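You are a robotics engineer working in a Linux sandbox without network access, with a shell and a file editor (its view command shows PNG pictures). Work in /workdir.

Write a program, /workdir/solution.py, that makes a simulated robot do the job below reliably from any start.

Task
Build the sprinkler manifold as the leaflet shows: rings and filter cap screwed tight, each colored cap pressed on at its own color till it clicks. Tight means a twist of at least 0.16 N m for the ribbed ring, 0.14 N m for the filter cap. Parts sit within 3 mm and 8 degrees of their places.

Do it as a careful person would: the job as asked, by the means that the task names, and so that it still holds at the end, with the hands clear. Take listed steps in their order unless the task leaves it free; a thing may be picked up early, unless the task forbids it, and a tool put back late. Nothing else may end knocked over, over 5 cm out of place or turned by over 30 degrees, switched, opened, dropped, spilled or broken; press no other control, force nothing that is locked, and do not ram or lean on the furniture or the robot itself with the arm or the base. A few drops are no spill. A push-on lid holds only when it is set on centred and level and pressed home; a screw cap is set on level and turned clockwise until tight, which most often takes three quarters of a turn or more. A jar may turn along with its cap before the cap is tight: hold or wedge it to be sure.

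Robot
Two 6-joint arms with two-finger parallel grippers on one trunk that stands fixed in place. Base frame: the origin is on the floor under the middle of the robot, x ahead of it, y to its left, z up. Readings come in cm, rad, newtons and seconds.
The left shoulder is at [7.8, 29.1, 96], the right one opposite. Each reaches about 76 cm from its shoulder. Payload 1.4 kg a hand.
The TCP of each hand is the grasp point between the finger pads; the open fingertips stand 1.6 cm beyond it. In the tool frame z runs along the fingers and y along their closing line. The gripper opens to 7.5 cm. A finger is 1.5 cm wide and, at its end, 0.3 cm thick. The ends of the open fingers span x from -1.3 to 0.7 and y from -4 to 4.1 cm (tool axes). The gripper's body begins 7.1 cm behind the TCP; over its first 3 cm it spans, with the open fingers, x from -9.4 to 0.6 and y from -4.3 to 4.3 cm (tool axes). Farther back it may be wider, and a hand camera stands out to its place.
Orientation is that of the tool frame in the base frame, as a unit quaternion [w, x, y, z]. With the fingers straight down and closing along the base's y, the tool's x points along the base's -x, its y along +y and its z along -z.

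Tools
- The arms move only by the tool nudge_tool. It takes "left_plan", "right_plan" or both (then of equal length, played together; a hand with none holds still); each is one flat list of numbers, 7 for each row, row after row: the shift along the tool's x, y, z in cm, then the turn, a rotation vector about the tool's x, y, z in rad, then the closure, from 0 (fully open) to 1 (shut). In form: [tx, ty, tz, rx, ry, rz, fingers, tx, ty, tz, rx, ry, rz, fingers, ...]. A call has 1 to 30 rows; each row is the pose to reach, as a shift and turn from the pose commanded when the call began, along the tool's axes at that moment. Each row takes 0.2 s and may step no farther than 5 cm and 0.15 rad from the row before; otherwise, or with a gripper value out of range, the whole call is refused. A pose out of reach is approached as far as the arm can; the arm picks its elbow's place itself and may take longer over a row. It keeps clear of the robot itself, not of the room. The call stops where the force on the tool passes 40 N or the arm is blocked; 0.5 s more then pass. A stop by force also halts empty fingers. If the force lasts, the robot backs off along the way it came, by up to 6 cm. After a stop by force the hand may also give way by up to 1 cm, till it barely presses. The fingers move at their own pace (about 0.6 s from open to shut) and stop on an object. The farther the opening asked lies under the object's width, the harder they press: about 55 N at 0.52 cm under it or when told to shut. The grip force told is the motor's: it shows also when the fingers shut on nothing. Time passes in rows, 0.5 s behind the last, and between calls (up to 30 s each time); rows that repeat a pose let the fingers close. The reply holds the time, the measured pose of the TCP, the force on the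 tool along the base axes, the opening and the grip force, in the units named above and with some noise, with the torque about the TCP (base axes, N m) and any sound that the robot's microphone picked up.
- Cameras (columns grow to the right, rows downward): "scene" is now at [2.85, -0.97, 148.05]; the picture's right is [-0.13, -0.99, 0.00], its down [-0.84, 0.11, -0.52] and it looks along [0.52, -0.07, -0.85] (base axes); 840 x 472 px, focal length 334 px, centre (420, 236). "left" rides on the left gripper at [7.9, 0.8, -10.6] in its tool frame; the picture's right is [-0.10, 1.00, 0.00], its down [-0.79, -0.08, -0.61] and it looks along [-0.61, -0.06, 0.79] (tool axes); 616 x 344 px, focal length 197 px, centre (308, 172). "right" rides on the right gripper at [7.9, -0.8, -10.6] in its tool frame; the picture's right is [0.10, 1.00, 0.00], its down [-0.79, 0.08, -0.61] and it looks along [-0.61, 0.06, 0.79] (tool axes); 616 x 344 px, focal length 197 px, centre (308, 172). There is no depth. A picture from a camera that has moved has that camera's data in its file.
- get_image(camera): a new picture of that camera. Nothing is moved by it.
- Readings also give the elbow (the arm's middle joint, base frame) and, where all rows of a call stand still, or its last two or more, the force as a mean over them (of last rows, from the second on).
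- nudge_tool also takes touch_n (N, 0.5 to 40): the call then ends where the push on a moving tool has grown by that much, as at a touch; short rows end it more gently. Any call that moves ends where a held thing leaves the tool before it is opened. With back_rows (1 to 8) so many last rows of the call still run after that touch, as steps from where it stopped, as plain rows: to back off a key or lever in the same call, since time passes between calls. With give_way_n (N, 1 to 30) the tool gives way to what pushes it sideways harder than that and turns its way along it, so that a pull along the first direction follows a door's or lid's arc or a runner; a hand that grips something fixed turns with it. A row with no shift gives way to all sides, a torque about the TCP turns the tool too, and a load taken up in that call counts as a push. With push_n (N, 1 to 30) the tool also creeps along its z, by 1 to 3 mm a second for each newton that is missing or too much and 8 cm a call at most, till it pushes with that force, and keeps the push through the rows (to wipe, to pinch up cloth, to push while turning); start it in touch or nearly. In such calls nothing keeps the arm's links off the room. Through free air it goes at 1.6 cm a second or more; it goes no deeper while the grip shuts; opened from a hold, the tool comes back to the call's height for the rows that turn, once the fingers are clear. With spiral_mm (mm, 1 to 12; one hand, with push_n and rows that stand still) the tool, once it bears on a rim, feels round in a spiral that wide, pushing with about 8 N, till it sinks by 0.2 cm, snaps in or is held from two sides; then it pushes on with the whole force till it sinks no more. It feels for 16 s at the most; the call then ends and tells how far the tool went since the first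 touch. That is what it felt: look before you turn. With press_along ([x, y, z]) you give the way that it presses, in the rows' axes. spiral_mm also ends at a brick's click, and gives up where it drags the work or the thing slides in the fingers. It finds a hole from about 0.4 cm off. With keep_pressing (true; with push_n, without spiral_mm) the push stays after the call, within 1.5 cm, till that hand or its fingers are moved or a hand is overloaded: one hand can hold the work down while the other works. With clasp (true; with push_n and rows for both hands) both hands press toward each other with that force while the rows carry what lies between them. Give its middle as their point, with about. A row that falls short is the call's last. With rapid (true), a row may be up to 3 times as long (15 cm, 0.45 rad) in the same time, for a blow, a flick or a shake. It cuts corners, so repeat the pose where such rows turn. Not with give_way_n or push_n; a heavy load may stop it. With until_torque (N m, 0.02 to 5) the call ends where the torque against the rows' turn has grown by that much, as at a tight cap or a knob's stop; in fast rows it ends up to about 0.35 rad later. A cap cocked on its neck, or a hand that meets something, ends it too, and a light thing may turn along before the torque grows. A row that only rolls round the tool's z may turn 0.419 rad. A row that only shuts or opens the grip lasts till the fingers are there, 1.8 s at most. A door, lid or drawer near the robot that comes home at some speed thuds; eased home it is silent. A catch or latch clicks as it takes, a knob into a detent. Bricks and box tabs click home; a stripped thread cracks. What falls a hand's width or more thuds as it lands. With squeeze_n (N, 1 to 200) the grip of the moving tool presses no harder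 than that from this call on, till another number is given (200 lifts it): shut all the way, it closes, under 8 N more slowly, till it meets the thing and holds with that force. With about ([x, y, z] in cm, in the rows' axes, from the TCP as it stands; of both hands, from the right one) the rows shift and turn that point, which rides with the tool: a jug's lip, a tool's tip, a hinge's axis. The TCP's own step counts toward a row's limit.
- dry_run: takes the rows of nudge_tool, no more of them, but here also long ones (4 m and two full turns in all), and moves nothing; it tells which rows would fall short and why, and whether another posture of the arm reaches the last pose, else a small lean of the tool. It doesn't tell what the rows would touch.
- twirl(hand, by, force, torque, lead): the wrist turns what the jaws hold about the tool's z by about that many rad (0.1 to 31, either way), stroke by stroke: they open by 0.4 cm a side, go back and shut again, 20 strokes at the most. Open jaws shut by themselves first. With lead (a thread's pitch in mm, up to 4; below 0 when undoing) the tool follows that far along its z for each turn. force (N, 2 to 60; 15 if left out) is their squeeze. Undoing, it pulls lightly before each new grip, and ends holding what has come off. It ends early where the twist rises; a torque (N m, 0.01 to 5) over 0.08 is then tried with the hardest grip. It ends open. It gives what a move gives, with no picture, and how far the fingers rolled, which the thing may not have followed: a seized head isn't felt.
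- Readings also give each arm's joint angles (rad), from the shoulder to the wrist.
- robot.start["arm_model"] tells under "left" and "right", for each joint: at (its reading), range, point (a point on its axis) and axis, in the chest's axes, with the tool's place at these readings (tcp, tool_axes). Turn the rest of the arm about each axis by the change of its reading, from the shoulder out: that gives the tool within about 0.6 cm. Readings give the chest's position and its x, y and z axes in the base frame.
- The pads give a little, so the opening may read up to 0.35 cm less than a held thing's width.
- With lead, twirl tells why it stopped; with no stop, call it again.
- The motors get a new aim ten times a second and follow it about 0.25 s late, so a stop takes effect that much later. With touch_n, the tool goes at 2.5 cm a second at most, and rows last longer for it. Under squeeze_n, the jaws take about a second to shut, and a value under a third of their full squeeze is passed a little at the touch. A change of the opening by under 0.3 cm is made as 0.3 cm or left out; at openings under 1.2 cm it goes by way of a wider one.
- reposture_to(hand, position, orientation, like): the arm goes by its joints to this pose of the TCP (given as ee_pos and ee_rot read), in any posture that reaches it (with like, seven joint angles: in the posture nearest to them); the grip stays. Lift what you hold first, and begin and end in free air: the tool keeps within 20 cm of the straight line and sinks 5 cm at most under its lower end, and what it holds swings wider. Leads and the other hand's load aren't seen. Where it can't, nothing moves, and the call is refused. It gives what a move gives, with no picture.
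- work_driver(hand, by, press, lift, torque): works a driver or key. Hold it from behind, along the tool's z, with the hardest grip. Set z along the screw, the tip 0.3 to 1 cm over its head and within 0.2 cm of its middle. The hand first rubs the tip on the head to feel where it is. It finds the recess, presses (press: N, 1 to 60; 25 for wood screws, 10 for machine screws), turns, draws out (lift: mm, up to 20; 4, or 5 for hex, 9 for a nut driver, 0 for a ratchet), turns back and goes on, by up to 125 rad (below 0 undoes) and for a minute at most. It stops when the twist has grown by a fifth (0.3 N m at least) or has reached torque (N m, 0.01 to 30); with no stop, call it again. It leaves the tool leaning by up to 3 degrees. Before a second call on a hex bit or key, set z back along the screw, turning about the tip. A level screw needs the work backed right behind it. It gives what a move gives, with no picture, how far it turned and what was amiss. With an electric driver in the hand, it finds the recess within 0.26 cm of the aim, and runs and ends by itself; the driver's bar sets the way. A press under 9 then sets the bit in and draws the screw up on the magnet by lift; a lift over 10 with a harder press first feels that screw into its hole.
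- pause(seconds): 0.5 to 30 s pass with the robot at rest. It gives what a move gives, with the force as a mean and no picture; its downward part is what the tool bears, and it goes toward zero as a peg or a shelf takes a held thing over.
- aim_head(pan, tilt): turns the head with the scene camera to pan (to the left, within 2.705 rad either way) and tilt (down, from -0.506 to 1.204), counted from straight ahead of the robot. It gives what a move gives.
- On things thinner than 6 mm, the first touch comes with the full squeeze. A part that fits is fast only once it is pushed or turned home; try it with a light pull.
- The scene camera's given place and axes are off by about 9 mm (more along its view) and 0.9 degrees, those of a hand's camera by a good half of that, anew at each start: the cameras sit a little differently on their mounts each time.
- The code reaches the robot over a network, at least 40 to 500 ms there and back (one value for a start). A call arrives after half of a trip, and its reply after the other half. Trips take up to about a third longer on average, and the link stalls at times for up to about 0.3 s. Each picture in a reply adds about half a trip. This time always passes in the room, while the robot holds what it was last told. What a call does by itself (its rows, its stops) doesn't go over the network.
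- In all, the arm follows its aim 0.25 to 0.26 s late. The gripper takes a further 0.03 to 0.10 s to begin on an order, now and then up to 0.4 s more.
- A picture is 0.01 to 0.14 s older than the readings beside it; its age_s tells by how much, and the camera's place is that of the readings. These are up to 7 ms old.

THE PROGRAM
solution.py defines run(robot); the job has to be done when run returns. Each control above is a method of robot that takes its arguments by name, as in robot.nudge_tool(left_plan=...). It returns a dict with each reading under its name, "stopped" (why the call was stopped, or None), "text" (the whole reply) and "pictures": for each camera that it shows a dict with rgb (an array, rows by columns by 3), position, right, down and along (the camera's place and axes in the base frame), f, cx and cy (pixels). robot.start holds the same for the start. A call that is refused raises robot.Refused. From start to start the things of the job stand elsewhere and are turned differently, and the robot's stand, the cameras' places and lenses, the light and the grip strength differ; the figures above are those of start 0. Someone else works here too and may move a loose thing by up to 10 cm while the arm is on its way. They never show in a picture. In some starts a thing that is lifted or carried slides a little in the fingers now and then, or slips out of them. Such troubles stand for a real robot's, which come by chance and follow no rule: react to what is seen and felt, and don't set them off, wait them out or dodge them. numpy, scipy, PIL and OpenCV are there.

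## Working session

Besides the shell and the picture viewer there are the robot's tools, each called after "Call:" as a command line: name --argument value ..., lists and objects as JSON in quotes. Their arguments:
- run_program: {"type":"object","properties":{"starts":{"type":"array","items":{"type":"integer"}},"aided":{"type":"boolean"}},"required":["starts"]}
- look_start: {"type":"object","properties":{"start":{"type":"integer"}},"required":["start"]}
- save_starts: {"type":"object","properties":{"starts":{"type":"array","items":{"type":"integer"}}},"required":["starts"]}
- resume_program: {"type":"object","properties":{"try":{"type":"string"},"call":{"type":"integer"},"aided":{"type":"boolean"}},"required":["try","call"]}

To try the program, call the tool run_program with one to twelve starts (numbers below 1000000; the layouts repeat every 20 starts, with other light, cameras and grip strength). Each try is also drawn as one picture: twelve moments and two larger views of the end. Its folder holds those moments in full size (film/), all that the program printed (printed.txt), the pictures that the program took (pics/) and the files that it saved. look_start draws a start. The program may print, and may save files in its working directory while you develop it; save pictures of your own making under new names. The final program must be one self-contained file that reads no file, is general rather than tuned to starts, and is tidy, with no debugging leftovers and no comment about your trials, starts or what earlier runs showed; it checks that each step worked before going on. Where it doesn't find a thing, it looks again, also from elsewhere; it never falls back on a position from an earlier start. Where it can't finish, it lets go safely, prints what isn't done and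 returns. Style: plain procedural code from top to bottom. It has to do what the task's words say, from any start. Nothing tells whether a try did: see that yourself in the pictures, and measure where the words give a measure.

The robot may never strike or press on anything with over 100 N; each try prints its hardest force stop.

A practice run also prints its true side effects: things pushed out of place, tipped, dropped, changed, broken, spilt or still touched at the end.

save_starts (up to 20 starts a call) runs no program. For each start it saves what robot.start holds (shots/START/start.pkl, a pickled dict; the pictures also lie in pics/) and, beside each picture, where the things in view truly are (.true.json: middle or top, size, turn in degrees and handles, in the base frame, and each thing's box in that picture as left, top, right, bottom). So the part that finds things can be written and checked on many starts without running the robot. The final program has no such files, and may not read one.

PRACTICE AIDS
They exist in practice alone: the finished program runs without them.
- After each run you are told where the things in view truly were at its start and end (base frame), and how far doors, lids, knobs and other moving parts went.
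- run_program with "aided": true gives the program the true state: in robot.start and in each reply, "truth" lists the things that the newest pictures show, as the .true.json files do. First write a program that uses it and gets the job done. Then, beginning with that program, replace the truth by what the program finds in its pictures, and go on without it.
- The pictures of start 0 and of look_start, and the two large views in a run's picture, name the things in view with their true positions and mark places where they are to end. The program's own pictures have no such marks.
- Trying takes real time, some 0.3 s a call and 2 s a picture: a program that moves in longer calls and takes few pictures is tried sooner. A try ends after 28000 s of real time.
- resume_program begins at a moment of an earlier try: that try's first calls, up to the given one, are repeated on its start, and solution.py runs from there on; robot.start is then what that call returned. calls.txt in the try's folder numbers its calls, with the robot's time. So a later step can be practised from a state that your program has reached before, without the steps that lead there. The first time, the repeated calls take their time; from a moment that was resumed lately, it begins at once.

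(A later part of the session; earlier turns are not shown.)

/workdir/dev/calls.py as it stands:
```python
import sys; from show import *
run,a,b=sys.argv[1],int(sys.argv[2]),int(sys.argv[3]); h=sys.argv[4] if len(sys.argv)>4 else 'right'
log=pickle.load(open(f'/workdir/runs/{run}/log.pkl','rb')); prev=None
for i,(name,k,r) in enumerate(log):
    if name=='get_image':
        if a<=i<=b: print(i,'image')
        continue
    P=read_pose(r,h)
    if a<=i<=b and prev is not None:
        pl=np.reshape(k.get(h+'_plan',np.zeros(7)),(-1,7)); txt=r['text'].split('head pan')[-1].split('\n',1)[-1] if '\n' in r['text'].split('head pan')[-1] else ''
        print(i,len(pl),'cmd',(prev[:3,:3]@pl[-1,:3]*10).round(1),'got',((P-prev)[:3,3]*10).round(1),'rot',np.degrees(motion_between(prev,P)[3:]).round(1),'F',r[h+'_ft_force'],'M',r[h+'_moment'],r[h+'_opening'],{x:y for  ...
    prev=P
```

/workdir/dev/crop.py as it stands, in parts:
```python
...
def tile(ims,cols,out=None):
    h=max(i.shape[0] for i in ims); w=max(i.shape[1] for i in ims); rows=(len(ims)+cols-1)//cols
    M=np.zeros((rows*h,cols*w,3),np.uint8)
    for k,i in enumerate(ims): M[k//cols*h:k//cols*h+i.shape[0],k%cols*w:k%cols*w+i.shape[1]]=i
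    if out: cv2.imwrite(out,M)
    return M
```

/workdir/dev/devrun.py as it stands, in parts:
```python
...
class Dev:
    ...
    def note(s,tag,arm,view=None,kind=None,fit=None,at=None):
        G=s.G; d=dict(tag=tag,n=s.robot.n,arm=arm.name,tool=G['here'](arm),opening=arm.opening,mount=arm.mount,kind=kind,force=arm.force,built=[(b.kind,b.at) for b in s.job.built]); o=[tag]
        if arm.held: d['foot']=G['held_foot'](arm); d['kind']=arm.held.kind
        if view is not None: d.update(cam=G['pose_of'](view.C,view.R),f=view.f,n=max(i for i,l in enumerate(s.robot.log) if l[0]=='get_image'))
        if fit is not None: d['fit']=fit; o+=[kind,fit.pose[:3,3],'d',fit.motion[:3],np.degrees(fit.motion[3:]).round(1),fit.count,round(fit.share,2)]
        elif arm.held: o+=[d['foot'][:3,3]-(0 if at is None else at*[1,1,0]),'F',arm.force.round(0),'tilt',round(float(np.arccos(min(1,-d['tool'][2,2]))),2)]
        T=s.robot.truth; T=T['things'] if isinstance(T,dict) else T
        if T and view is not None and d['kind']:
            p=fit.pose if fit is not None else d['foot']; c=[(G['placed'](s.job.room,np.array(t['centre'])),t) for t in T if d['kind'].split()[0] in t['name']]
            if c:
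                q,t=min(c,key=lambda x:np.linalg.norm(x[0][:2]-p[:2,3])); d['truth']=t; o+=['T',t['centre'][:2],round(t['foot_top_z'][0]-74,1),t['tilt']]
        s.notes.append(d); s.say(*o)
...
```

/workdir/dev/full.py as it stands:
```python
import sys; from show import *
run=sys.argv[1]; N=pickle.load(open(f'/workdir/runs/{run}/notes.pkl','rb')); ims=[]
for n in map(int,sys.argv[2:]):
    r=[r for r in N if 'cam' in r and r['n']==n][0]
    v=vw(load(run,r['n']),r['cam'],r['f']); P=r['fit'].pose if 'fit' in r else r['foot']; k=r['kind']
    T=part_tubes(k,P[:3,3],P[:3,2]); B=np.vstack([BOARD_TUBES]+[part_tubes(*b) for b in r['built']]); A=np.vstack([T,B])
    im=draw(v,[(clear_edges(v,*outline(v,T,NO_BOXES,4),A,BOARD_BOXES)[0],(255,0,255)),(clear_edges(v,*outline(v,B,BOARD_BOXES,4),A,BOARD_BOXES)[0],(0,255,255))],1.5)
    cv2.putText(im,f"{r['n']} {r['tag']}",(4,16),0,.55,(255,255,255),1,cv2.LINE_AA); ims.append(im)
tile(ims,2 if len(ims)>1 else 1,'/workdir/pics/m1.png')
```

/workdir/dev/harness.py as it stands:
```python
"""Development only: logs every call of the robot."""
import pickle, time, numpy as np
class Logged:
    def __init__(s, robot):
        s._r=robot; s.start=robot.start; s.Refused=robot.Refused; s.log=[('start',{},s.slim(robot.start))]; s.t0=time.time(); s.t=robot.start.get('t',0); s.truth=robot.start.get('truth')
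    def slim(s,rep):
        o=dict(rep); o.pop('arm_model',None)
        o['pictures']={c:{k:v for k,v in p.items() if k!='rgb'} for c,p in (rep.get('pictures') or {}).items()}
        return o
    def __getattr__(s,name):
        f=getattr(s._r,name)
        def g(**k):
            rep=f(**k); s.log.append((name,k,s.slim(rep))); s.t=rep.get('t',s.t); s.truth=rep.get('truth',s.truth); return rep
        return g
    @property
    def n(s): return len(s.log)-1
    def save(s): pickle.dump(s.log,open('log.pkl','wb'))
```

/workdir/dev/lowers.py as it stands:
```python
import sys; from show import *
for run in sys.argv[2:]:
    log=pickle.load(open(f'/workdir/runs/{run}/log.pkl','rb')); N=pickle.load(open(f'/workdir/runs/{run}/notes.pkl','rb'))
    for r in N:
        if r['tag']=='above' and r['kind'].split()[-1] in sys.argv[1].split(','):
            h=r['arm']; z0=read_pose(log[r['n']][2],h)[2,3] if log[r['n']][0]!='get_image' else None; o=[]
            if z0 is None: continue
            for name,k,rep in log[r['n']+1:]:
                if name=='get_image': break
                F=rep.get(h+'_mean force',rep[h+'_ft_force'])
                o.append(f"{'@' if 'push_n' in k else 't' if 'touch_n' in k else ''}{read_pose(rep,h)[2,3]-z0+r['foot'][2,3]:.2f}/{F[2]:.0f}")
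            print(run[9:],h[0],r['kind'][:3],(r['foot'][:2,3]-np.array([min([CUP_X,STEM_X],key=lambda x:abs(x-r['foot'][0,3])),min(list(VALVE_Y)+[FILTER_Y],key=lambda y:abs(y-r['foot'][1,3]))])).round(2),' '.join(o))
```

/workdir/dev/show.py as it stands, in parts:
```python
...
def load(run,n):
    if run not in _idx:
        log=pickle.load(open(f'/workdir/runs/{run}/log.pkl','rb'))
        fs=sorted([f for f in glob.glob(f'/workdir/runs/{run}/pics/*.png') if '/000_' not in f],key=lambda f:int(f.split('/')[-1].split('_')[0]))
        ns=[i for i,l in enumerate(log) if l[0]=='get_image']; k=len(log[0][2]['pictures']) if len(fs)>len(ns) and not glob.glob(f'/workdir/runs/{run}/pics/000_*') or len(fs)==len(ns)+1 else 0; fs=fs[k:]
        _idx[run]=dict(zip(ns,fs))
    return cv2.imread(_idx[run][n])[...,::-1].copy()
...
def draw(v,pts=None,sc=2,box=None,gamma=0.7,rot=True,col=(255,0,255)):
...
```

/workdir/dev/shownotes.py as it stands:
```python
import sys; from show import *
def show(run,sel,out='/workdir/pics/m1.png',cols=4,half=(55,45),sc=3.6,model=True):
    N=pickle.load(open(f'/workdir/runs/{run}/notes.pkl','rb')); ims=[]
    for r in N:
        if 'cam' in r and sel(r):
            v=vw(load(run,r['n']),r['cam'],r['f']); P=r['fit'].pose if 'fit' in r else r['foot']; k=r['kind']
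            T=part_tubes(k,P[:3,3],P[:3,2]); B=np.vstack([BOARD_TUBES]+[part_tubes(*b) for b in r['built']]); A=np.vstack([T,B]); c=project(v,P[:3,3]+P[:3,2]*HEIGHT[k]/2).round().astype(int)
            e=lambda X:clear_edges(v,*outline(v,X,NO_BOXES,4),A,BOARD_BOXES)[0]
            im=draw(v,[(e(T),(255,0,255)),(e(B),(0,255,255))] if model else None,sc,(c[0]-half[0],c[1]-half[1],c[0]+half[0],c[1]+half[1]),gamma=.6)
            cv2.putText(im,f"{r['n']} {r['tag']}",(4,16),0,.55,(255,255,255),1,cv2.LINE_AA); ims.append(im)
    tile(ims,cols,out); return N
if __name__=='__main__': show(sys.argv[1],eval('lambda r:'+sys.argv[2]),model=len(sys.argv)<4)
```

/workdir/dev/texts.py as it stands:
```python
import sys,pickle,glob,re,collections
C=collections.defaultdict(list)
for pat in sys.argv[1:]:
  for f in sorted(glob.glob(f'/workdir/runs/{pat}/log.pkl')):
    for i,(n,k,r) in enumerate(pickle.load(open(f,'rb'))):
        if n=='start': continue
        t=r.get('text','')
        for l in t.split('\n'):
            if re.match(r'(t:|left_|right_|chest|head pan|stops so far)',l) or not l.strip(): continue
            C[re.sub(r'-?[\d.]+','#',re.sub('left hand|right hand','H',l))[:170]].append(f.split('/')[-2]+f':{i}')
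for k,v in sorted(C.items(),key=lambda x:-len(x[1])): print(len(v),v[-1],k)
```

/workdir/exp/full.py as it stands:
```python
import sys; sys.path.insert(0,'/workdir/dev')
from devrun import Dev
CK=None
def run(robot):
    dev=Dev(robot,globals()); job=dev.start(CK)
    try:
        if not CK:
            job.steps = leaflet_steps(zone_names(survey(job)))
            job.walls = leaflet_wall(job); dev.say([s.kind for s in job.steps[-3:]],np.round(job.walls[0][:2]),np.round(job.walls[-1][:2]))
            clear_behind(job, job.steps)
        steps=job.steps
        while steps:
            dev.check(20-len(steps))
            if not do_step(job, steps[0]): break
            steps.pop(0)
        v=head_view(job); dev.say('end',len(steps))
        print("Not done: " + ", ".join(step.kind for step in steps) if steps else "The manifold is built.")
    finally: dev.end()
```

```bash
cd /workdir/dev; python3 summ.py 027_start{1,2,4,5,7,8,11,13} | cut -c1-380; python3 texts.py '027*' | cut -c1-200 | tail -n +4
```

```text
## 027_start1
   |0@5 Lr6 TscrR0.45 . ! the held thing left the tool; the commanded pose  P0.93 |1@52 TdiaR0.25 . P0.88 |2@80 Ll6 TdiaL0.05 down TdiaR0.2 . P0.81 |3@144 TdiaL0.6 down TdiaR0.2 . P0.85
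   |4@211 TsprR0.25 . P0.73 |5@245 TsprR0.7 . P0.51 |6@280 TsprR0.75 down TsprR0.2 .. P0.69
   |7@346 TbonR0.25 . P0.85 |8@378 TbonR0.55 . P0.93 |9@406 TbonL0.0 REC TbonL0.1 down TbonR0.2 . P0.84
   |10@465 RAKE TfilL0.95 s13.7/0.58 P0.93 |11@549 TrinR0.25 s13.6/0.52 P0.84 |12@618 TrinR0.3 s13.6/0.57 P0.78 |13@679 TrinR0.35 s13.8/0.53 P0.83
   |14@742 TcoiR0.15 . P0.95 |15@773 TcoiR0.1 . P0.93 |16@803 TcoiR0.7 down TcoiR0.05 .. P0.86
   |17@874 TredR0.15 .  P0.97 |18@910 TbluR0.15 REC down TbluR0.1 .  P0.95 |19@973 TyelR0.1 .  P1.0 1013 end 0
## 027_start2
   |0@5 Ll6 TscrL0.75 . P0.81 |1@53 Lr6 TdiaR0.55 . P0.89 |2@96 TdiaL0.25 down TdiaR0.4 . P0.89 |3@149 TdiaL0.7 down TdiaR0.35 . P0.92
   |4@202 TsprR0.65 . P0.81 |5@245 TsprL0.0 down TsprR0.4 . P0.87 |6@303 TsprR0.9 down TsprR0.35 ... REC down TsprR0.35 ... REC down TsprR0.35 @ . P0.85 LIKE0.69
   |7@490 TbonL0.7 . P0.89 |8@528 TbonL0.0 REC TbonL0.0 REC TbonL0.0 REC TbonL0.0 REC TbonL0.15 down TbonR0.45 . P0.88 |9@643 ! the force on the tool passed its limit at 40 N (t !short SOUGHT SOUGHT 678 end 11
## 027_start4
   |0@5 Lr6 TscrR0.25 ... P0.93 |1@81 TdiaR0.2 . P0.69 |2@115 TdiaR0.35 @ . P0.65 |3@151 TdiaR0.65 . @ . P0.7
   |4@191 TsprR0.2 . @ . P0.68 |5@233 TsprR0.2 . P0.59 |6@267 TsprR0.85 REC TsprR0.85 REC TsprR0.85 REC TsprR0.85 REC SOUGHT TsprR0.3 REC SOUGHT 328 end 14
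## 027_start5
   |0@5 Ll6 TscrL0.45 . P0.78 |1@57 Lr6 TdiaR0.35 @ . P0.87 |2@97 TdiaL0.4 down TdiaR0.2 . P0.87 |3@164 TdiaL0.75 down TdiaR0.45 . P0.88
   |4@217 TsprR0.25 . P0.73 |5@249 TsprR0.2 . P0.83 |6@283 TsprR0.25 . P0.81
   |7@316 TbonL0.1 down TbonR0.25 . P0.91 |8@366 TbonL0.8 down TbonR0.45 . P0.87 |9@433 RAKE TbonL0.95 down TbonR0.2 . P0.86
   |10@495 TfilL0.5 s13.2/0.49 P0.75 |11@557 TrinR0.25 s14.1/0.52 P0.79 |12@623 TrinR0.2 s13.2/0.33 P0.69 |13@689 TrinR0.4 s13.5/0.57 P0.74
   |14@749 TcoiR0.15 . P0.93 |15@784 TcoiR0.1 . P0.91 |16@818 RAKE TcoiR0.95 down TcoiR0.05 . P0.94
   |17@878 TredR0.2 REC down TredR0.2 .  P0.97 |18@939 TbluR0.1 .  P0.97 |19@975 TyelR0.1 .  P1.0 1013 end 0
## 027_start7
   |0@5 Lr6 TscrR0.35 . P0.01 LIKE0.04 P0.02 LIKE0.02 REC !short
## 027_start8
   |0@5 Ll6 TscrL0.4 . P0.75 |1@54 Lr6 TdiaR0.1 . P0.57 |2@107 TdiaL0.0 down TdiaR0.1 REC TdiaR0.4 . P0.65 |3@177 TdiaL0.7 down TdiaR0.1 . P0.6
   |4@237 TsprR0.15 . P0.72 |5@267 TsprR0.1 @ . P0.77 |6@296 TsprR0.35 . P0.64
   |7@330 TbonR0.4 . P0.91 |8@361 TbonL0.0 REC TbonR0.65 . P0.94 |9@407 TbonR0.65 down TbonR0.1 . P0.71
   |10@454 TfilL0.45 s13.5/0.57 P0.66 |11@522 TrinR0.15 s14.0/0.37 P0.7 |12@604 TrinR0.1 s4.8/0.52 P0.15 LIKE0.06 P0.08 LIKE0.02 REC TrinR0.1 s13.2/0.6 P0.68 |13@710 737 end 7
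## 027_start11
   |0@5 Lr6 TscrR0.2 .. P0.88 |1@67 TdiaR0.15 . P0.85 |2@105 Ll6 TdiaL0.1 down TdiaR0.1 . P0.78 |3@169 TdiaL0.3 down TdiaR0.1 . P0.83
   |4@221 TsprR0.1 REC TsprR0.1 . P0.85 |5@260 TsprR0.15 . P0.69 |6@292 TsprR0.05 . P0.65
   |7@330 TbonR0.1 . P0.82 |8@363 TbonL0.5 down TbonR0.1 . P0.72 |9@419 TbonL0.75 down TbonR0.1 . P0.92
   |10@472 TfilR0.45 s13.6/0.54 P0.68 |11@538 TrinR0.1 s13.6/0.46 P0.76 |12@595 TrinR0.1 s13.2/0.6 P0.8 |13@655 TrinR0.85 down TrinR0.1 s13.2/0.46 P0.68
   |14@741 TcoiR0.0 . P0.94 |15@770 TcoiR0.4 ! the force on the tool changed by as much as was a . ! the force on the tool changed by as much as was a . ! the force on the tool changed by as much as was a . REC down TcoiR0.0 . P0.83 |16@869 TcoiR0.9 down TcoiR0.0 . P0.87
   |17@922 TredR0.05 .  P0.97 |18@955 TbluR0.05 .  P0.92 |19@1001 TyelR0.05 .  P0.98 1044 end 0
## 027_start13
   |0@5 Ll6 TscrL0.5 . P0.75 |1@52 TdiaL0.0 down Lr6 TdiaR0.2 . P0.85 |2@118 TdiaL0.4 down TdiaR0.2 . P0.86 |3@178 TdiaL0.8 down TdiaR0.15 . P0.85
   |4@228 TsprR0.25 . P0.82 |5@259 TsprR0.2 . P0.84 |6@291 TsprR0.2 @ . P0.75
   |7@319 TbonR0.3 . P0.89 |8@350 TbonL0.0 down TbonR0.2 . P0.78 |9@400 TbonL0.55 down TbonR0.2 . P0.83
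   |10@453 TfilR0.45 s13.6/0.43 P0.68 |11@509 TrinR0.25 s13.7/0.54 P0.54 |12@566 TrinR0.2 s13.7/0.48 P0.81 |13@627 TrinR0.35 s13.7/0.49 P0.75
   |14@687 TcoiR0.25 . P0.9 |15@721 TcoiR0.55 . P0.95 |16@755 TcoiR0.5 down TcoiR0.05 . P0.9
   |17@806 TredR0.2 .  P0.99 |18@845 TbluR0.15 .  P0.9 |19@884 TyelR0.1 .  P1.0 933 end 0
26 027_start8:706 stopped in row # (H): the torque grew by the amount asked; the commanded pose is now the measured one
15 027_start8:292 the right tool went since the first touch: [#, #, #]
12 027_start5:1007 heard: snap
7 027_start8:292 stopped in row # (H): it sank and bears again, or is held from two sides; the commanded pose is now the measured one
3 027_start11:823 stopped in row # (H): the force on the tool changed by as much as was asked; the commanded pose now lies on the row's line, as far along as the tool got
2 027_start7:59 H out of reach, approached as far as the arm can: row # (row #: joint # at its end (# is at the shoulder); short by # cm and # rad)
1 027_start1:51 stopped in row # (H): the held thing left the tool; the commanded pose is now the measured one
1 027_start2:651 stopped in row # (H): the force on the tool passed its limit at # N (the readings are from after the stop); the commanded pose is now the measured one
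```

```bash
cd /workdir/runs && grep -v stock 027_start7/notes.txt | cut -c1-230 | tail -22
```

```text
2 renew True [ 0.   -0.01  0.  ]
4 renew True [-0.03 -0.    0.  ]
5 ['red cap', 'blue cap', 'yellow cap'] [ 20. -25.] [30. 17.]
5 == checkpoint 0 t 9.1
17 learned right 6 [-0.1  0.4 -1.6 -5.1 -0.6  0.4] [40, 70, 76, 75, 74, 78]
17 take screen right [-16.87   7.24   0.  ] 0.35
19 table screen [-16.88   7.14  -0.  ] d [-0.01 -0.11 -0.  ] [ 0.1 -0.  -0. ] 219 0.94 T [35.6, -12.2] 0.0 0
22 table screen [-16.86   7.13   0.  ] d [ 0.02 -0.01  0.  ] [ 0. -0.  0.] 243 0.87 T [35.6, -12.2] 0.0 0
25 table screen [-16.88   7.17  -0.01] d [-0.01  0.04 -0.01] [ 0.1 -0.  -0. ] 219 0.73 T [35.6, -12.2] 0.0 0
28 held screen [-17.02   7.09   2.27] d [-0.2  -0.12  0.36] [ 1.5 -1.7  0. ] 188 0.74 T [35.6, -12.2] 1.9 0
31 held screen [-0.02 12.51  7.13] d [ 0.23 -0.01 -0.27] [0.1 1.7 0. ] 177 0.73 T [52.0, -6.9] 7.0 2
38 above [-2.11 -0.93  5.82] F [ 1.  0. -0.] tilt 0.34
49 seen [-2.97 -1.29  1.17] F [1. 0. 3.] tilt 0.3 T [51.2, -7.2] 1.2 2
52 placed screen [ 1.6  13.33  2.3 ] d [-0.    0.02  0.  ] [-0. -0. -0.] 1 0.01 T [51.2, -7.0] 1.2 0
52 likeness 0.04
54 placed screen [ 1.59 13.33  2.3 ] d [-0.01  0.02 -0.  ] [-0. -0. -0.] 2 0.02 T [51.2, -7.0] 1.2 0
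54 likeness 0.02
55 recover 2.89 None
59 !! short None ''
```

```bash
cd /workdir/dev && python3 calls.py 027_start7 29 40 right 70 | cut -c1-200; python3 calls.py 027_start7 55 61 right 170 | cut -c1-300; python3 full.py 027_start7 28 31 49 52
```

```text
29 18 cmd [141.5  43.4 100.6] got [140.2  43.6 103. ] rot [ -3.9   0.3 -33.4] F [2.7, 1.0, 1.6] M [0.0, 0.03, 0.02] 2.4  
30 18 cmd [ 27.4  16.8 -57. ] got [ 33.3  19.2 -52.7] rot [ 0.8 -1.6  0. ] F [0.0, 0.3, 2.2] M [0.02, -0.01, 0.03] 2.4  
31 image
32 5 cmd [ 1.   3.1 -7.5] got [ -7.1  -1.1 -13.8] rot [-2.1  1.7  0.2] F [3.2, 0.4, -0.4] M [-0.01, 0.04, 0.01] 2.4  
33 3 cmd [-0.8  0.8  1.3] got [2.  1.1 1.8] rot [ 0.4 -0.8 -0. ] F [-1.8, -1.9, -1.2] M [0.03, -0.01, -0.02] 2.4  
34 image
35 3 cmd [ 0.8 -0.7 -1.3] got [2.1 0.1 0.6] rot [ 0.1 -0.2 -0.1] F [-2.7, -0.8, 0.9] M [0.0, -0.02, -0.01] 2.4  
36 3 cmd [-0.8  0.8  1.3] got [-0.5  0.1 -0.4] rot [0.1 0.1 0.1] F [1.2, -0.2, -0.8] M [0.0, -0.03, 0.03] 2.4  
37 3 cmd [0. 0. 0.] got [-0.1  0.   0. ] rot [0. 0. 0.] F [0.9, 1.0, -0.3] M [0.02, -0.01, -0.03] 2.4  
38 3 cmd [ 0. -0. -0.] got [0. 0. 0.] rot [0. 0. 0.] F [1.4, -0.4, -0.3] M [0.02, -0.04, 0.02] 2.4  
39 7 cmd [-0.8 -0.4 -2.4] got [0.4 0.9 0. ] rot [ 0.  -0.3  0. ] F [-4.0, -2.6, -0.1] M [0.01, -0.01, 0.0] 2.4  
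40 4 cmd [-0.4 -0.2 -2.2] got [-1.  -0.9 -4.9] rot [-0.1  0.3 -0. ] F [-4.7, -3.6, -0.5] M [0.02, -0.03, -0.03] 2.4  
55 6 cmd [-12.6  -7.3  30.1] got [-12.6  -6.   30.3] rot [ 0.  -0.1  0. ] F [0.3, 0.8, -1.2] M [0.0, -0.05, 0.0] 2.89  
56 24 cmd [-376.8 -452.3   99.8] got [-377.8 -454.7  100.3] rot [ 11.4   6.6 -76.7] F [0.2, -0.8, 0.5] M [-0.02, -0.01, -0.04] 2.89  
57 image
58 image
59 18 cmd [325.6  86.3 -69.3] got [260.9  30.7 -39.4] rot [ 3.  2. 44.] F [0.2, 0.5, 1.3] M [0.02, 0.03, 0.02] 7.48  
```

View /workdir/pics/m1.png

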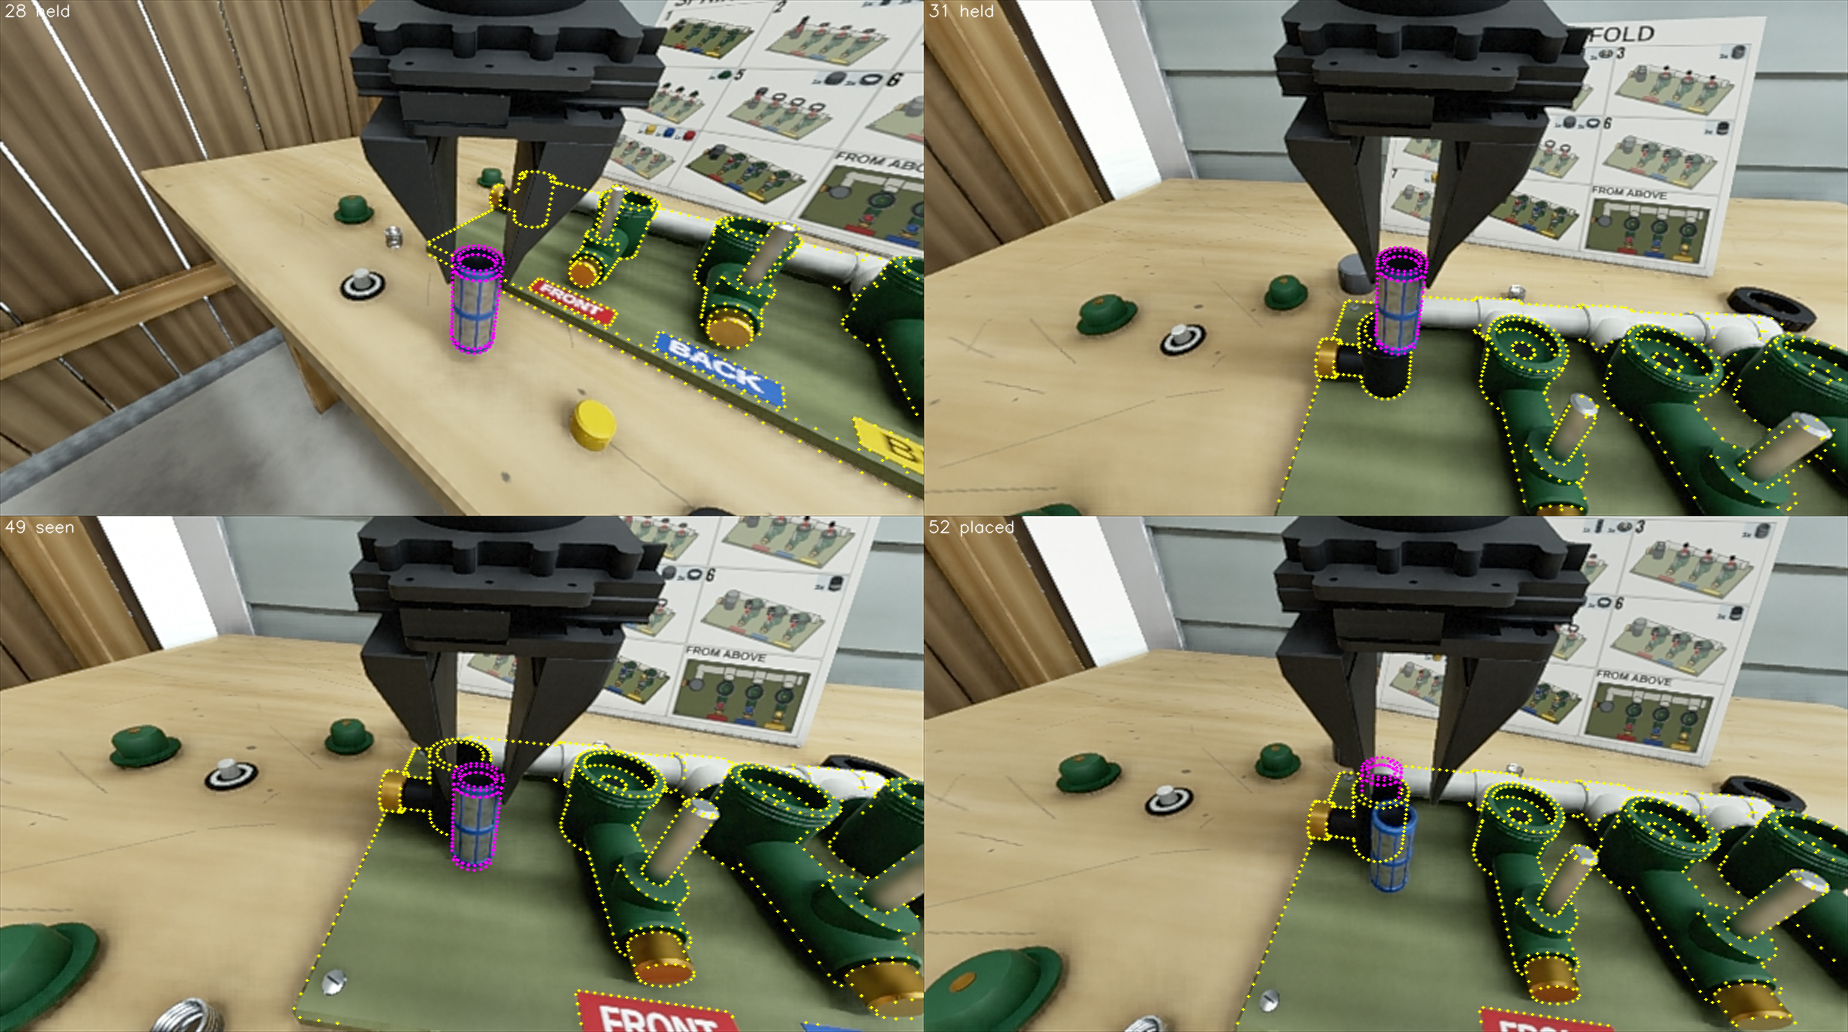

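```bash
cd /workdir/runs && awk '$1>=604 && $1<=665' 027_start8/notes.txt | grep -v "stock\|renew" | cut -c1-190 | head -24; cd ../dev; python3 calls.py 027_start8 621 645 right 60 | cut -c1-190
```

```text
604 placed ring [1.6  4.3  5.44] d [ 0.   -0.01 -0.01] [-0.  0. -0.] 121 0.7 T [49.0, -15.0] 5.4 0
604 likeness 0.9
604 == checkpoint 12 t 953.9
604 take ring right [ -9.13 -26.2    0.  ] 0.1
607 table ring [ -9.12 -26.15   0.  ] d [-0.07  0.    0.  ] [-0. -0.  0.] 188 0.82 T [38.2, -45.5] 0.0 0
609 table ring [ -9.19 -26.17   0.01] d [-0.06 -0.02  0.01] [-0. -0. -0.] 157 0.71 T [38.2, -45.5] 0.0 0
612 table ring [ -9.15 -26.2   -0.  ] d [ 0.03 -0.03 -0.  ] [-0.  0.  0.] 118 0.55 T [38.2, -45.5] 0.0 0
615 held ring [ -9.2  -26.17   1.9 ] d [ 0.    0.03 -0.03] [-0.6 -1.3 -0. ] 139 0.81 T [38.1, -45.4] 1.9 0
617 held ring [ 1.77 -4.5   9.48] d [-0.03 -0.03  0.01] [ 0.2 -0.8 -0. ] 103 0.62 T [48.9, -23.7] 5.6 0
628 landed [-0.06 -0.06  6.52] F [5. 1. 5.] tilt 0.06 T [48.9, -23.7] 5.6 0
629 started [-0.01  0.05  6.28] F [ 4.  0. -0.] tilt 0.06
635 stroke 2.7 20 21 -0.01 0.0 4.35 [4. 0. 1.]
639 stroke 4.8 20 21 -0.03 0.05 4.4 [ 4. -0.  4.]
643 !! False stopped in row 2 (right hand): the torque grew by the amount asked; the commanded pose is now the measured one 'stopped in row 2 (right hand): the torque grew by the amount aske
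644 stroke 4.8 0 21 0.0 0.52 4.54 [-7. -0. -0.]
647 placed ring [ 1.74 -4.21  5.45] d [0.14 0.18 0.  ] [-0. -0. -0.] 23 0.15 T [48.9, -23.7] 5.6 0
647 likeness 0.06
649 placed ring [ 1.56 -4.4   5.45] d [-0.04 -0.01 -0.  ] [ 0. -0. -0.] 16 0.08 T [48.9, -23.7] 5.6 0
649 likeness 0.02
650 recover 6.53 None
653 take ring right [  4.97 -25.55   0.  ] 0.1
655 table ring [  4.93 -25.35  -0.01] d [ 0.05  0.02 -0.01] [-0. -0. -0.] 186 0.83 T [52.2, -44.7] 0.0 0
657 table ring [  4.92 -25.4   -0.  ] d [-0.01 -0.05 -0.  ] [ 0. -0. -0.] 179 0.81 T [52.2, -44.7] 0.0 0
659 table ring [  4.9  -25.42   0.  ] d [-0.02 -0.01  0.  ] [ 0. -0.  0.] 156 0.73 T [52.2, -44.7] 0.0 0
621 3 cmd [-0.7 -0.2 -0.5] got [-0.9 -0.5 -1.3] rot [0. 0. 0.] F [4.1, -0.2, 1.0] M [0.01, 0.04, 0.03] 5.48  
622 image
623 3 cmd [0.6 0.9 1.3] got [0.  0.7 0.1] rot [-0.   0.1 -0. ] F [-0.9, -0.1, -0.3] M [0.05, -0.04, -0.02] 5.48  
624 3 cmd [-0.3  0.1  0.6] got [0.1 0.  0. ] rot [ 0.  -0.1  0.1] F [0.2, 0.2, -0.8] M [0.0, -0.01, 0.01] 5.48  
625 3 cmd [-0.1  0.   0.2] got [-1.   0.2  0.7] rot [-0.   0.1  0. ] F [2.7, 0.1, -1.2] M [0.01, 0.01, -0.02] 5.48  
626 3 cmd [ 0.  0. -2.] got [-0.2 -0.6 -0.7] rot [ 0.   0.  -0.1] F [4.2, 0.6, 2.1] M [0.03, -0.03, 0.01] 5.48  
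627 3 cmd [ 0.  0. -2.] got [-0.1  0.1 -0.4] rot [0. 0. 0.] F [5.1, 1.1, 3.9] M [0.07, -0.08, 0.01] 5.48  
628 image
629 8 cmd [0.9 1.1 0.4] got [ 0.8  2.2 -2.1] rot [ -0.5   0.6 -34. ] F [3.6, 0.7, 0.6] M [-0.03, -0.01, 0.04] 5.48  
630 4 cmd [-0.  0.  0.] got [ 0.2 -0.7  0.5] rot [ 0.1 -0.1 -0.4] F [2.3, 0.8, -0.1] M [0.01, -0.02, 0.01] 6.48  
631 11 cmd [-0.1 -1.3  1.7] got [-0.4 -1.8  3.4] rot [ 0.7  3.  34.2] F [1.0, 0.3, 0.9] M [0.01, -0.01, 0.0] 6.48  
632 image
633 12 cmd [ 0.7 -1.4 -6.1] got [ 1.6 -0.8 -6.9] rot [ 1.  -1.1 57.4] F [-3.6, -1.4, -0.6] M [0.01, 0.0, -0.03] 6.48  
634 5 cmd [ 0. -0. -0.] got [-0.2 -0.1 -0.3] rot [ 0.   0.  -0.1] F [0.4, -0.2, 0.3] M [0.0, -0.01, -0.01] 4.35 {'squeeze_n': 22} 
635 21 cmd [0.3 3.2 0.5] got [-0.7  3.3  1.6] rot [  -1.8    3.1 -113.9] F [6.5, 0.5, 1.2] M [-0.03, 0.01, 0.0] 4.35 {'until_torque': 0.33} 
636 4 cmd [0. 0. 0.] got [-0.8  0.5 -0.3] rot [ 0.2 -0.1 -0. ] F [0.2, 0.0, -1.0] M [0.01, 0.02, 0.0] 6.45  
637 21 cmd [-0.3 -3.2 -1.5] got [-0.6 -3.9 -4.1] rot [  1.9  -2.8 113.9] F [3.3, 0.3, 0.1] M [0.01, 0.01, -0.03] 6.45  
638 5 cmd [-0.  0.  0.] got [ 1.8 -0.2  2. ] rot [-0.  -0.4  0.1] F [0.3, -0.2, 1.1] M [-0.01, 0.02, -0.03] 4.4 {'squeeze_n': 22} 
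639 21 cmd [0.3 3.2 0.5] got [0.1 4.  1.6] rot [  -1.7    2.6 -113.8] F [2.5, -0.2, 3.1] M [-0.04, -0.1, 0.05] 4.4 {'until_torque': 0.33} 
640 4 cmd [-0. -0.  0.] got [-0.1  0.3  0.4] rot [0.  0.1 0. ] F [-0.7, 0.2, 0.6] M [-0.02, 0.0, 0.01] 6.51  
641 21 cmd [-0.3 -3.2 -1.5] got [ 0.1 -4.4 -3.6] rot [  1.9  -2.8 113.8] F [-1.5, -0.6, -0.3] M [0.0, -0.02, 0.02] 6.51  
642 5 cmd [ 0.  0. -0.] got [-0.3 -0.4 -0.1] rot [-0.1  0.2  0.1] F [-3.8, -1.0, 1.0] M [-0.09, -0.32, 0.0] 4.51 {'squeeze_n': 22} 
643 21 cmd [0.3 3.2 0.5] got [ 0.3 -1.   0.2] rot [-0.3  0.2 -0.8] F [4.2, 1.0, 1.4] M [0.05, 0.17, -0.08] 4.54 {'until_torque': 0.33} stopped in row 2 : the torque grew by the amount asked
644 4 cmd [-0.2  0.1  0.1] got [ 0.2 -0.9 -0.2] rot [-0.2  0.3 -0.6] F [-5.7, 0.6, -0.4] M [-0.21, -0.6, 0.52] 4.54  
645 4 cmd [-0.  0. -0.] got [0.4 0.7 0.6] rot [ 0.  -0.1 -2.4] F [-3.0, -0.2, 0.0] M [-0.03, -0.02, 0.04] 6.53  
```

```bash
cd /workdir/runs && awk '$1>=303 && $1<=420' 027_start2/notes.txt | grep -v "stock\|renew\|table" | cut -c1-170 | head -30; cd ../dev; python3 lowers.py spring 027_start2 027_start1 027_start4 | cut -c1-170
```

```text
303 placed spring [ 1.63 -4.33  5.51] d [0.04 0.03 0.01] [ 0. -0.  0.] 41 0.87 T [58.9, -13.7] 5.6 0
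303 likeness 0.83
303 == checkpoint 6 t 506.8
303 stage spring [-15.5 -44.5   0. ] 2.0352098436754744
303 take spring right [ 15.95 -15.4    0.  ] 0.9
314 held spring [ 15.65 -15.05   1.78] d [-0.05 -0.01 -0.14] [ 0.2 -0.6 -0. ] 30 0.61 T [73.2, -24.4] 1.8 0
316 held spring [-15.57 -44.66   1.68] d [ 0.13 -0.12  0.02] [1.4 2.2 0. ] 43 0.91 T [42.3, -54.2] 1.3 1
319 down [-15.31 -44.68   0.38] F [-2.  1.  4.] tilt 0.95
321 take spring right [-15.31 -44.68   0.  ] 0.35
334 held spring [-14.93 -44.85   1.84] d [ 0.08 -0.04 -0.02] [0.1 0.2 0. ] 35 1.0 T [42.5, -54.1] 1.8 1
343 above [-0.02  0.09  7.12] F [-2. -0. -0.] tilt 0.35
351 seen [0.18 0.03 6.44] F [1. 0. 5.] tilt 0.4 T [58.6, -22.4] 6.7 3
358 above [-0.04 -0.07  6.97] F [2. 0. 0.] tilt 0.35
364 seen [-0.03  0.01  6.43] F [ 1. -0.  6.] tilt 0.35 T [58.5, -22.5] 6.8 1
368 above [-0.01 -0.    7.14] F [-2. -1.  0.] tilt 0.35
374 seen [-0.05 -0.07  6.43] F [3. 1. 7.] tilt 0.35 T [58.5, -22.5] 6.8 0
380 recover 1.58 True
383 held spring [-14.11 -40.09   1.64] d [ 0.02 -0.01 -0.02] [ 0.  0. -0.] 35 1.0 T [43.2, -49.4] 1.8 1
387 down [-14.02 -39.94  -0.14] F [-2.  0.  3.] tilt 0.35
391 take spring right [-14.17 -40.14   0.  ] 0.35
402 held spring [-14.21 -39.97   1.87] d [ 0.08 -0.04 -0.04] [0.1 0.1 0. ] 34 1.0 T [43.2, -49.4] 1.9 0
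411 above [0.05 0.03 7.17] F [-4. -0. -0.] tilt 0.36
420 seen [0.29 0.05 6.47] F [2. 0. 7.] tilt 0.4 T [58.8, -22.4] 6.7 3
2 r spr [-0.06 -0.04] 6.88/1 6.69/2 6.67/4 6.58/5 @6.32/8 6.59/2 6.40/1 6.10/2 5.87/0 5.77/2 5.57/1 5.41/3 5.33/6
2 r spr [0.01 0.02] 6.87/0 6.72/-0 6.52/1 6.35/1 6.13/1 5.95/0 5.72/1 5.56/3 5.53/5 5.44/7
2 r spr [-0.15  0.1 ] 6.87/1 6.66/0 6.54/3 6.48/6 @6.32/7 6.45/1 6.40/5
2 r spr [-0.17 -0.05] 6.87/0 6.64/-0 6.52/1 6.41/2 6.33/6
2 r spr [-0.14  0.01] 6.97/1 6.74/1 6.52/1 6.43/2 6.38/7
2 r spr [-0.08  0.04] 6.98/1 6.76/1 6.62/1 6.48/6 @6.37/8 6.51/2 6.43/4 6.38/7
2 r spr [-0.21 -0.02] 6.75/-0 6.70/0 6.49/1 6.44/4 6.36/8
2 r spr [-0.22 -0.03] 6.83/-0 6.77/1 6.59/1 6.45/3 6.41/6
2 r spr [-0.09  0.06] 6.82/1 6.70/3 6.66/6 @5.52/7
1 r spr [-0.14  0.12] 6.91/1 6.79/2 6.49/1 6.28/1 6.15/1 5.87/1 5.69/3 5.65/7
1 r spr [-0.09  0.1 ] 6.91/1 6.80/1 6.68/5 6.26/1 6.10/1 5.82/1 5.63/2 5.60/4 5.56/6
1 r spr [ 0.03 -0.1 ] 6.97/1 6.69/1 6.55/3 6.52/4 6.47/6
1 r spr [ 0.02 -0.1 ] 6.86/1 6.72/1 6.50/1 6.44/5 @6.11/7 6.07/-1 5.98/0 5.89/1 5.80/1 5.60/1 5.39/1 5.32/4 5.26/9
4 r spr [-0.1   0.02] 6.95/1 6.78/1 6.60/1 6.45/3 6.41/6
4 r spr [-0.04  0.01] 6.88/0 6.72/1 6.44/1 6.38/6 @5.27/7
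4 r spr [-0.01 -0.09] 6.96/0 6.79/1 6.42/1 6.32/1 6.08/1 5.80/0 5.60/2 5.56/5 5.55/8
```

```bash
cd /workdir/dev && sed -i "s/if d\['kind'\].split()\[0\] in t\['name'\]/if d['kind'].split()[0] in t['name'].split() and (d['kind']=='filter cap')==(t['name']=='filter cap')/" devrun.py && cat > crops.py <<'E'
import sys; from show import *
run=sys.argv[1]; ims=[]
for n in map(int,sys.argv[2:]):
    im=load(run,n); v=vw(im,np.eye(4),200); o=draw(v,None,3,(308-75,172-85,308+75,172+55),gamma=.6); cv2.putText(o,str(n),(4,16),0,.55,(255,255,255),1,cv2.LINE_AA); ims.append(o)
tile(ims,4,'/workdir/pics/m2.png')
E
python3 crops.py 027_start8 615 617 622 628 632 647 538 545 2>&1 | tail -1 || true; python3 shownotes.py 027_start8 "r['tag'] in ('held','landed') and 525<r['n']<680"; awk '$1>=522 && $1<=560' ../runs/027_start8/notes.txt | grep "held\|landed\|started" | cut -c1-150;  awk '$1>=660 && $1<=690' ../runs/027_start8/notes.txt | grep "held\|landed\|started" | cut -c1-150
```

```text
KeyError: 538
539 held ring [ -3.38 -36.45   1.65] d [ 0.1  -0.07 -0.04] [-0.9 -1.4  0. ] 138 0.83 T [43.9, -55.6] 1.7 0
541 held ring [1.7  4.25 9.17] d [-0.04 -0.03  0.03] [ 0.4  0.1 -0. ] 108 0.68 T [49.0, -15.1] 9.1 2
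554 landed [ 0.12 -0.14  6.19] F [1. 0. 4.] tilt 0.12 T [49.1, -15.1] 6.1 2
555 started [ 0.   -0.02  5.99] F [-0. -2.  1.] tilt 0.11
662 held ring [  5.01 -25.45   1.79] d [ 0.08 -0.01 -0.07] [-0.1 -1.2  0. ] 142 0.82 T [52.3, -44.8] 1.8 0
664 held ring [ 1.46 -4.34  9.49] d [-0.03 -0.    0.  ] [ 0.1 -0.3  0. ] 108 0.65 T [48.8, -23.7] 9.4 1
675 landed [0.04 0.03 6.03] F [2. 1. 4.] tilt 0.08 T [49.0, -23.7] 6.0 0
676 started [0.06 0.05 5.99] F [2. 0. 3.] tilt 0.07
```

View /workdir/pics/m1.png

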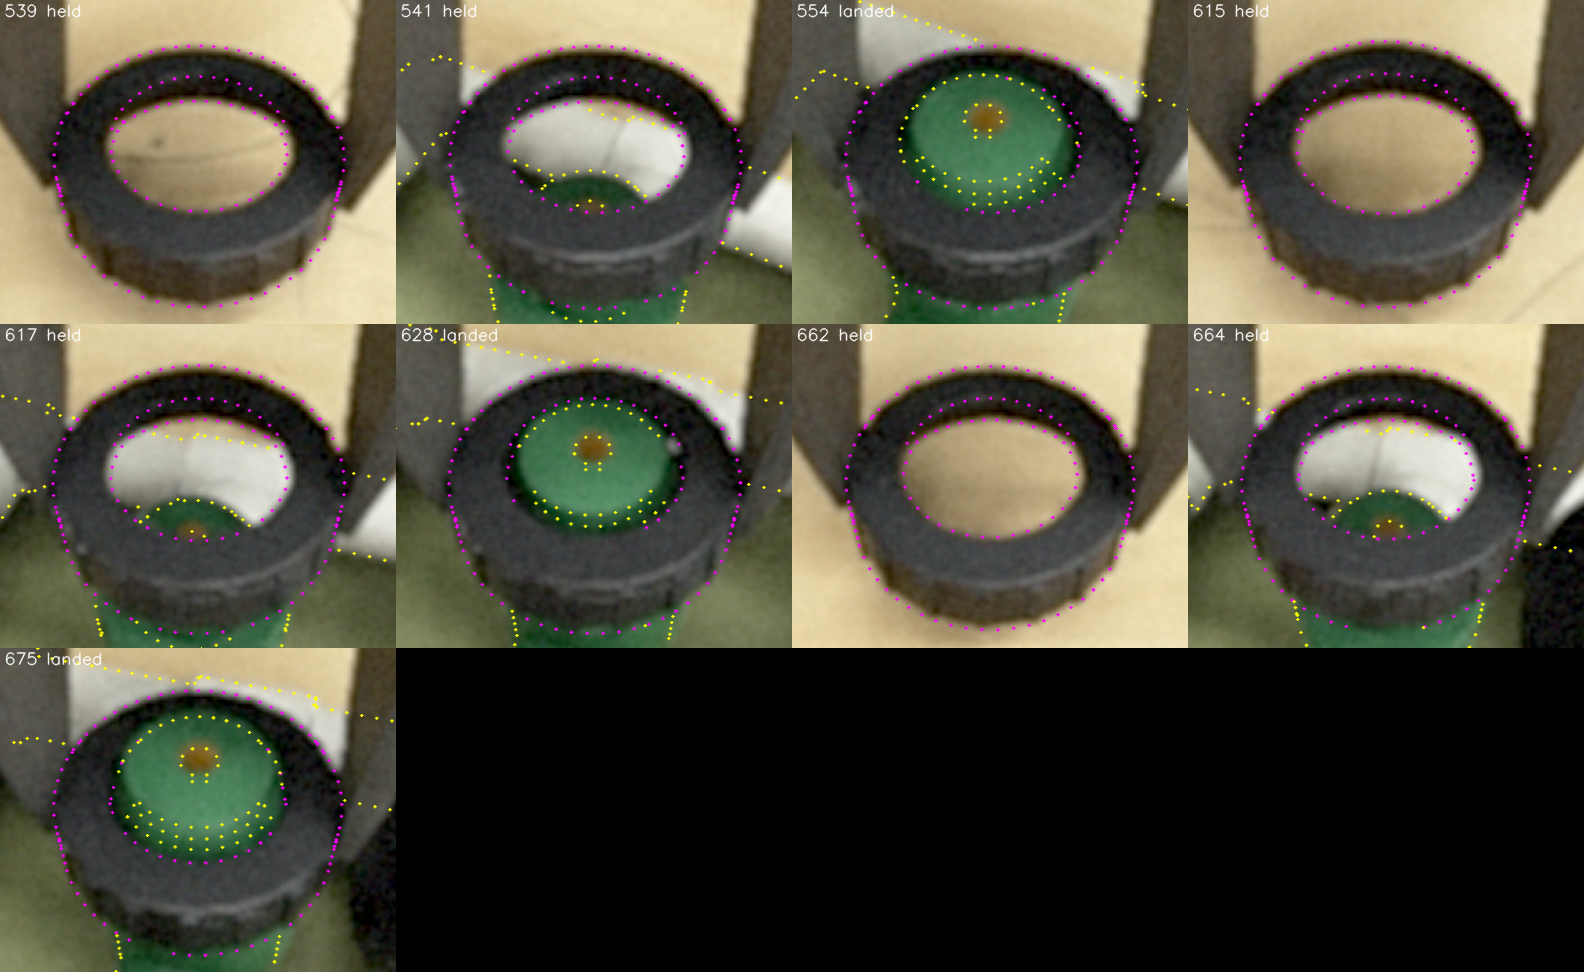

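```bash
cd /workdir/dev && python3 crops.py 027_start8 622 632 647 649; grep -h "landed\|started" ../runs/02[67]*/notes.txt | awk '{printf "%s ", $0; if (NR%2==0) print ""}' | sed 's/tilt//g; s/  */ /g' | cut -c1-130
```

```text
500 landed [-0.05 -0.01 5.95] F [ 4. -2. 5.] 0.46 T [54.1, -1.0] 2.2 0 501 started [0. 0.01 5.88] F [-5. 3. 1.] 0.47 
560 landed [ 0.03 -0.04 6.13] F [4. 2. 4.] 0.24 T [54.0, -10.0] 6.0 0 561 started [ 0.04 -0.03 6.09] F [ 0. -0. 3.] 0.24 
632 landed [-0. -0.08 6.18] F [-1. -1. 6.] 0.24 T [54.0, -18.8] 6.2 1 633 started [0.01 0.02 5.98] F [-6. -2. 3.] 0.23 
695 landed [0.01 0.02 5.98] F [ 3. -0. 6.] 0.33 T [54.0, -27.4] 6.0 0 696 started [0.07 0.09 5.93] F [-3. -0. 3.] 0.33 
631 landed [0.1 0. 5.88] F [-2. -0. 7.] 0.37 T [49.0, -6.0] 5.9 0 632 started [0.07 0.08 5.84] F [-5. -3. 6.] 0.37 
690 landed [ 0.09 -0.02 6.47] F [3. 1. 5.] 0.1 T [49.2, -15.0] 6.3 1 691 started [-0.05 0.02 6.25] F [ 1. -1. 1.] 0.1 
787 landed [ 0.14 -0.21 6.31] F [-1. -1. 5.] 0.33 T [49.2, -23.9] 6.2 1 788 started [-0.01 0.02 6.39] F [0. 0. 0.] 0.33 
854 landed [0.02 0.06 6.43] F [-1. 0. 4.] 0.33 T [48.9, -32.3] 6.5 1 855 started [-0.02 0.17 6.3 ] F [-3. -1. -0.] 0.32 
514 landed [-0.02 -0.03 6.03] F [-3. 1. 5.] 0.93 T [54.1, -6.1] 5.8 3 515 started [-0.12 -0.1 6.03] F [-6. 3. 2.] 0.94 
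583 landed [0.02 0.01 6.02] F [4. 2. 8.] 0.23 T [54.0, -15.0] 6.0 0 584 started [-0.02 0.04 5.98] F [-2. -1. 6.] 0.23 
644 landed [-0.03 0.06 6.2 ] F [3. 0. 5.] 0.28 T [53.9, -23.7] 6.2 1 645 started [0.04 0.09 6.21] F [-5. -1. -0.] 0.29 
702 landed [-0. -0. 6.42] F [2. 1. 6.] 0.33 T [53.8, -32.4] 6.5 1 703 started [0.12 0.1 6.13] F [-3. -0. -0.] 0.34 
503 landed [-0.01 -0.11 6.17] F [2. 1. 4.] 0.45 T [49.1, -11.0] 2.2 0 504 started [ 0.17 -0.12 6.16] F [-3. -3. 1.] 0.46 
560 landed [-0.09 -0.03 6.16] F [-1. -1. 5.] 0.12 T [48.8, -20.0] 5.6 0 561 started [-0.06 -0.04 6.14] F [ 2. -0. 6.] 0.12 
620 landed [-0. 0.02 6.12] F [3. 0. 5.] 0.08 T [49.0, -28.7] 5.6 0 621 started [-0.01 0.01 6.07] F [ 2. -0. 5.] 0.08 
701 landed [-0.08 0.02 6.17] F [ 5. -1. 8.] 0.1 T [48.8, -37.4] 5.6 0 702 started [-0.03 -0.03 6.16] F [ 1. -0. 5.] 0.1 
474 landed [-0.04 0.09 6.29] F [3. 1. 4.] 0.45 T [54.1, -1.0] 2.2 0 475 started [-0.01 -0.04 6.33] F [-5. -4. 0.] 0.45 
531 landed [-0.03 -0.04 6.12] F [6. 3. 4.] 0.25 T [53.9, -10.0] 5.6 0 532 started [-0.01 -0.08 6.12] F [-0. 0. 1.] 0.25 
592 landed [-0.05 -0.06 6.6 ] F [-3. -1. 4.] 0.2 T [54.0, -18.7] 6.5 0 593 started [ 0. -0.12 6.28] F [5. 1. 2.] 0.2 
652 landed [-0.03 0.01 6.08] F [ 3. -0. 8.] 0.35 T [54.0, -27.3] 5.6 0 653 started [-0.02 -0.04 6.06] F [-5. -1. 7.] 0.35 
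522 landed [-0.03 0.02 5.88] F [-3. 2. 5.] 0.49 T [54.0, -1.0] 2.2 0 523 started [ 0.12 -0.04 5.86] F [-6. 4. 3.] 0.49 
588 landed [0.2 0.11 6.19] F [5. 3. 6.] 0.25 T [54.0, -10.0] 5.9 3 589 started [0.18 0.12 6.18] F [-4. -2. 2.] 0.25 
649 landed [-0.02 -0.01 6.11] F [2. 1. 7.] 0.19 T [54.0, -18.7] 6.0 0 650 started [-0. 0.04 6.1 ] F [-6. -2. 5.] 0.19 
714 landed [0.05 0.03 6.02] F [-0. -0. 5.] 0.4 T [54.0, -27.4] 6.0 0 715 started [0.08 0.05 6. ] F [-4. -0. 3.] 0.4 
487 landed [ 0.15 -0.06 6.25] F [ 3. -4. 5.] 0.48 T [49.1, -6.0] 2.2 0 488 started [0.13 0.05 6.24] F [-5. 4. -0.] 0.48 
554 landed [ 0.12 -0.14 6.19] F [1. 0. 4.] 0.12 T [49.1, -15.1] 6.1 2 555 started [ 0. -0.02 5.99] F [-0. -2. 1.] 0.11 
628 landed [-0.06 -0.06 6.52] F [5. 1. 5.] 0.06 T [48.9, -23.7] 5.6 0 629 started [-0.01 0.05 6.28] F [ 4. 0. -0.] 0.06 
675 landed [0.04 0.03 6.03] F [2. 1. 4.] 0.08 T [49.0, -23.7] 6.0 0 676 started [0.06 0.05 5.99] F [2. 0. 3.] 0.07 
```

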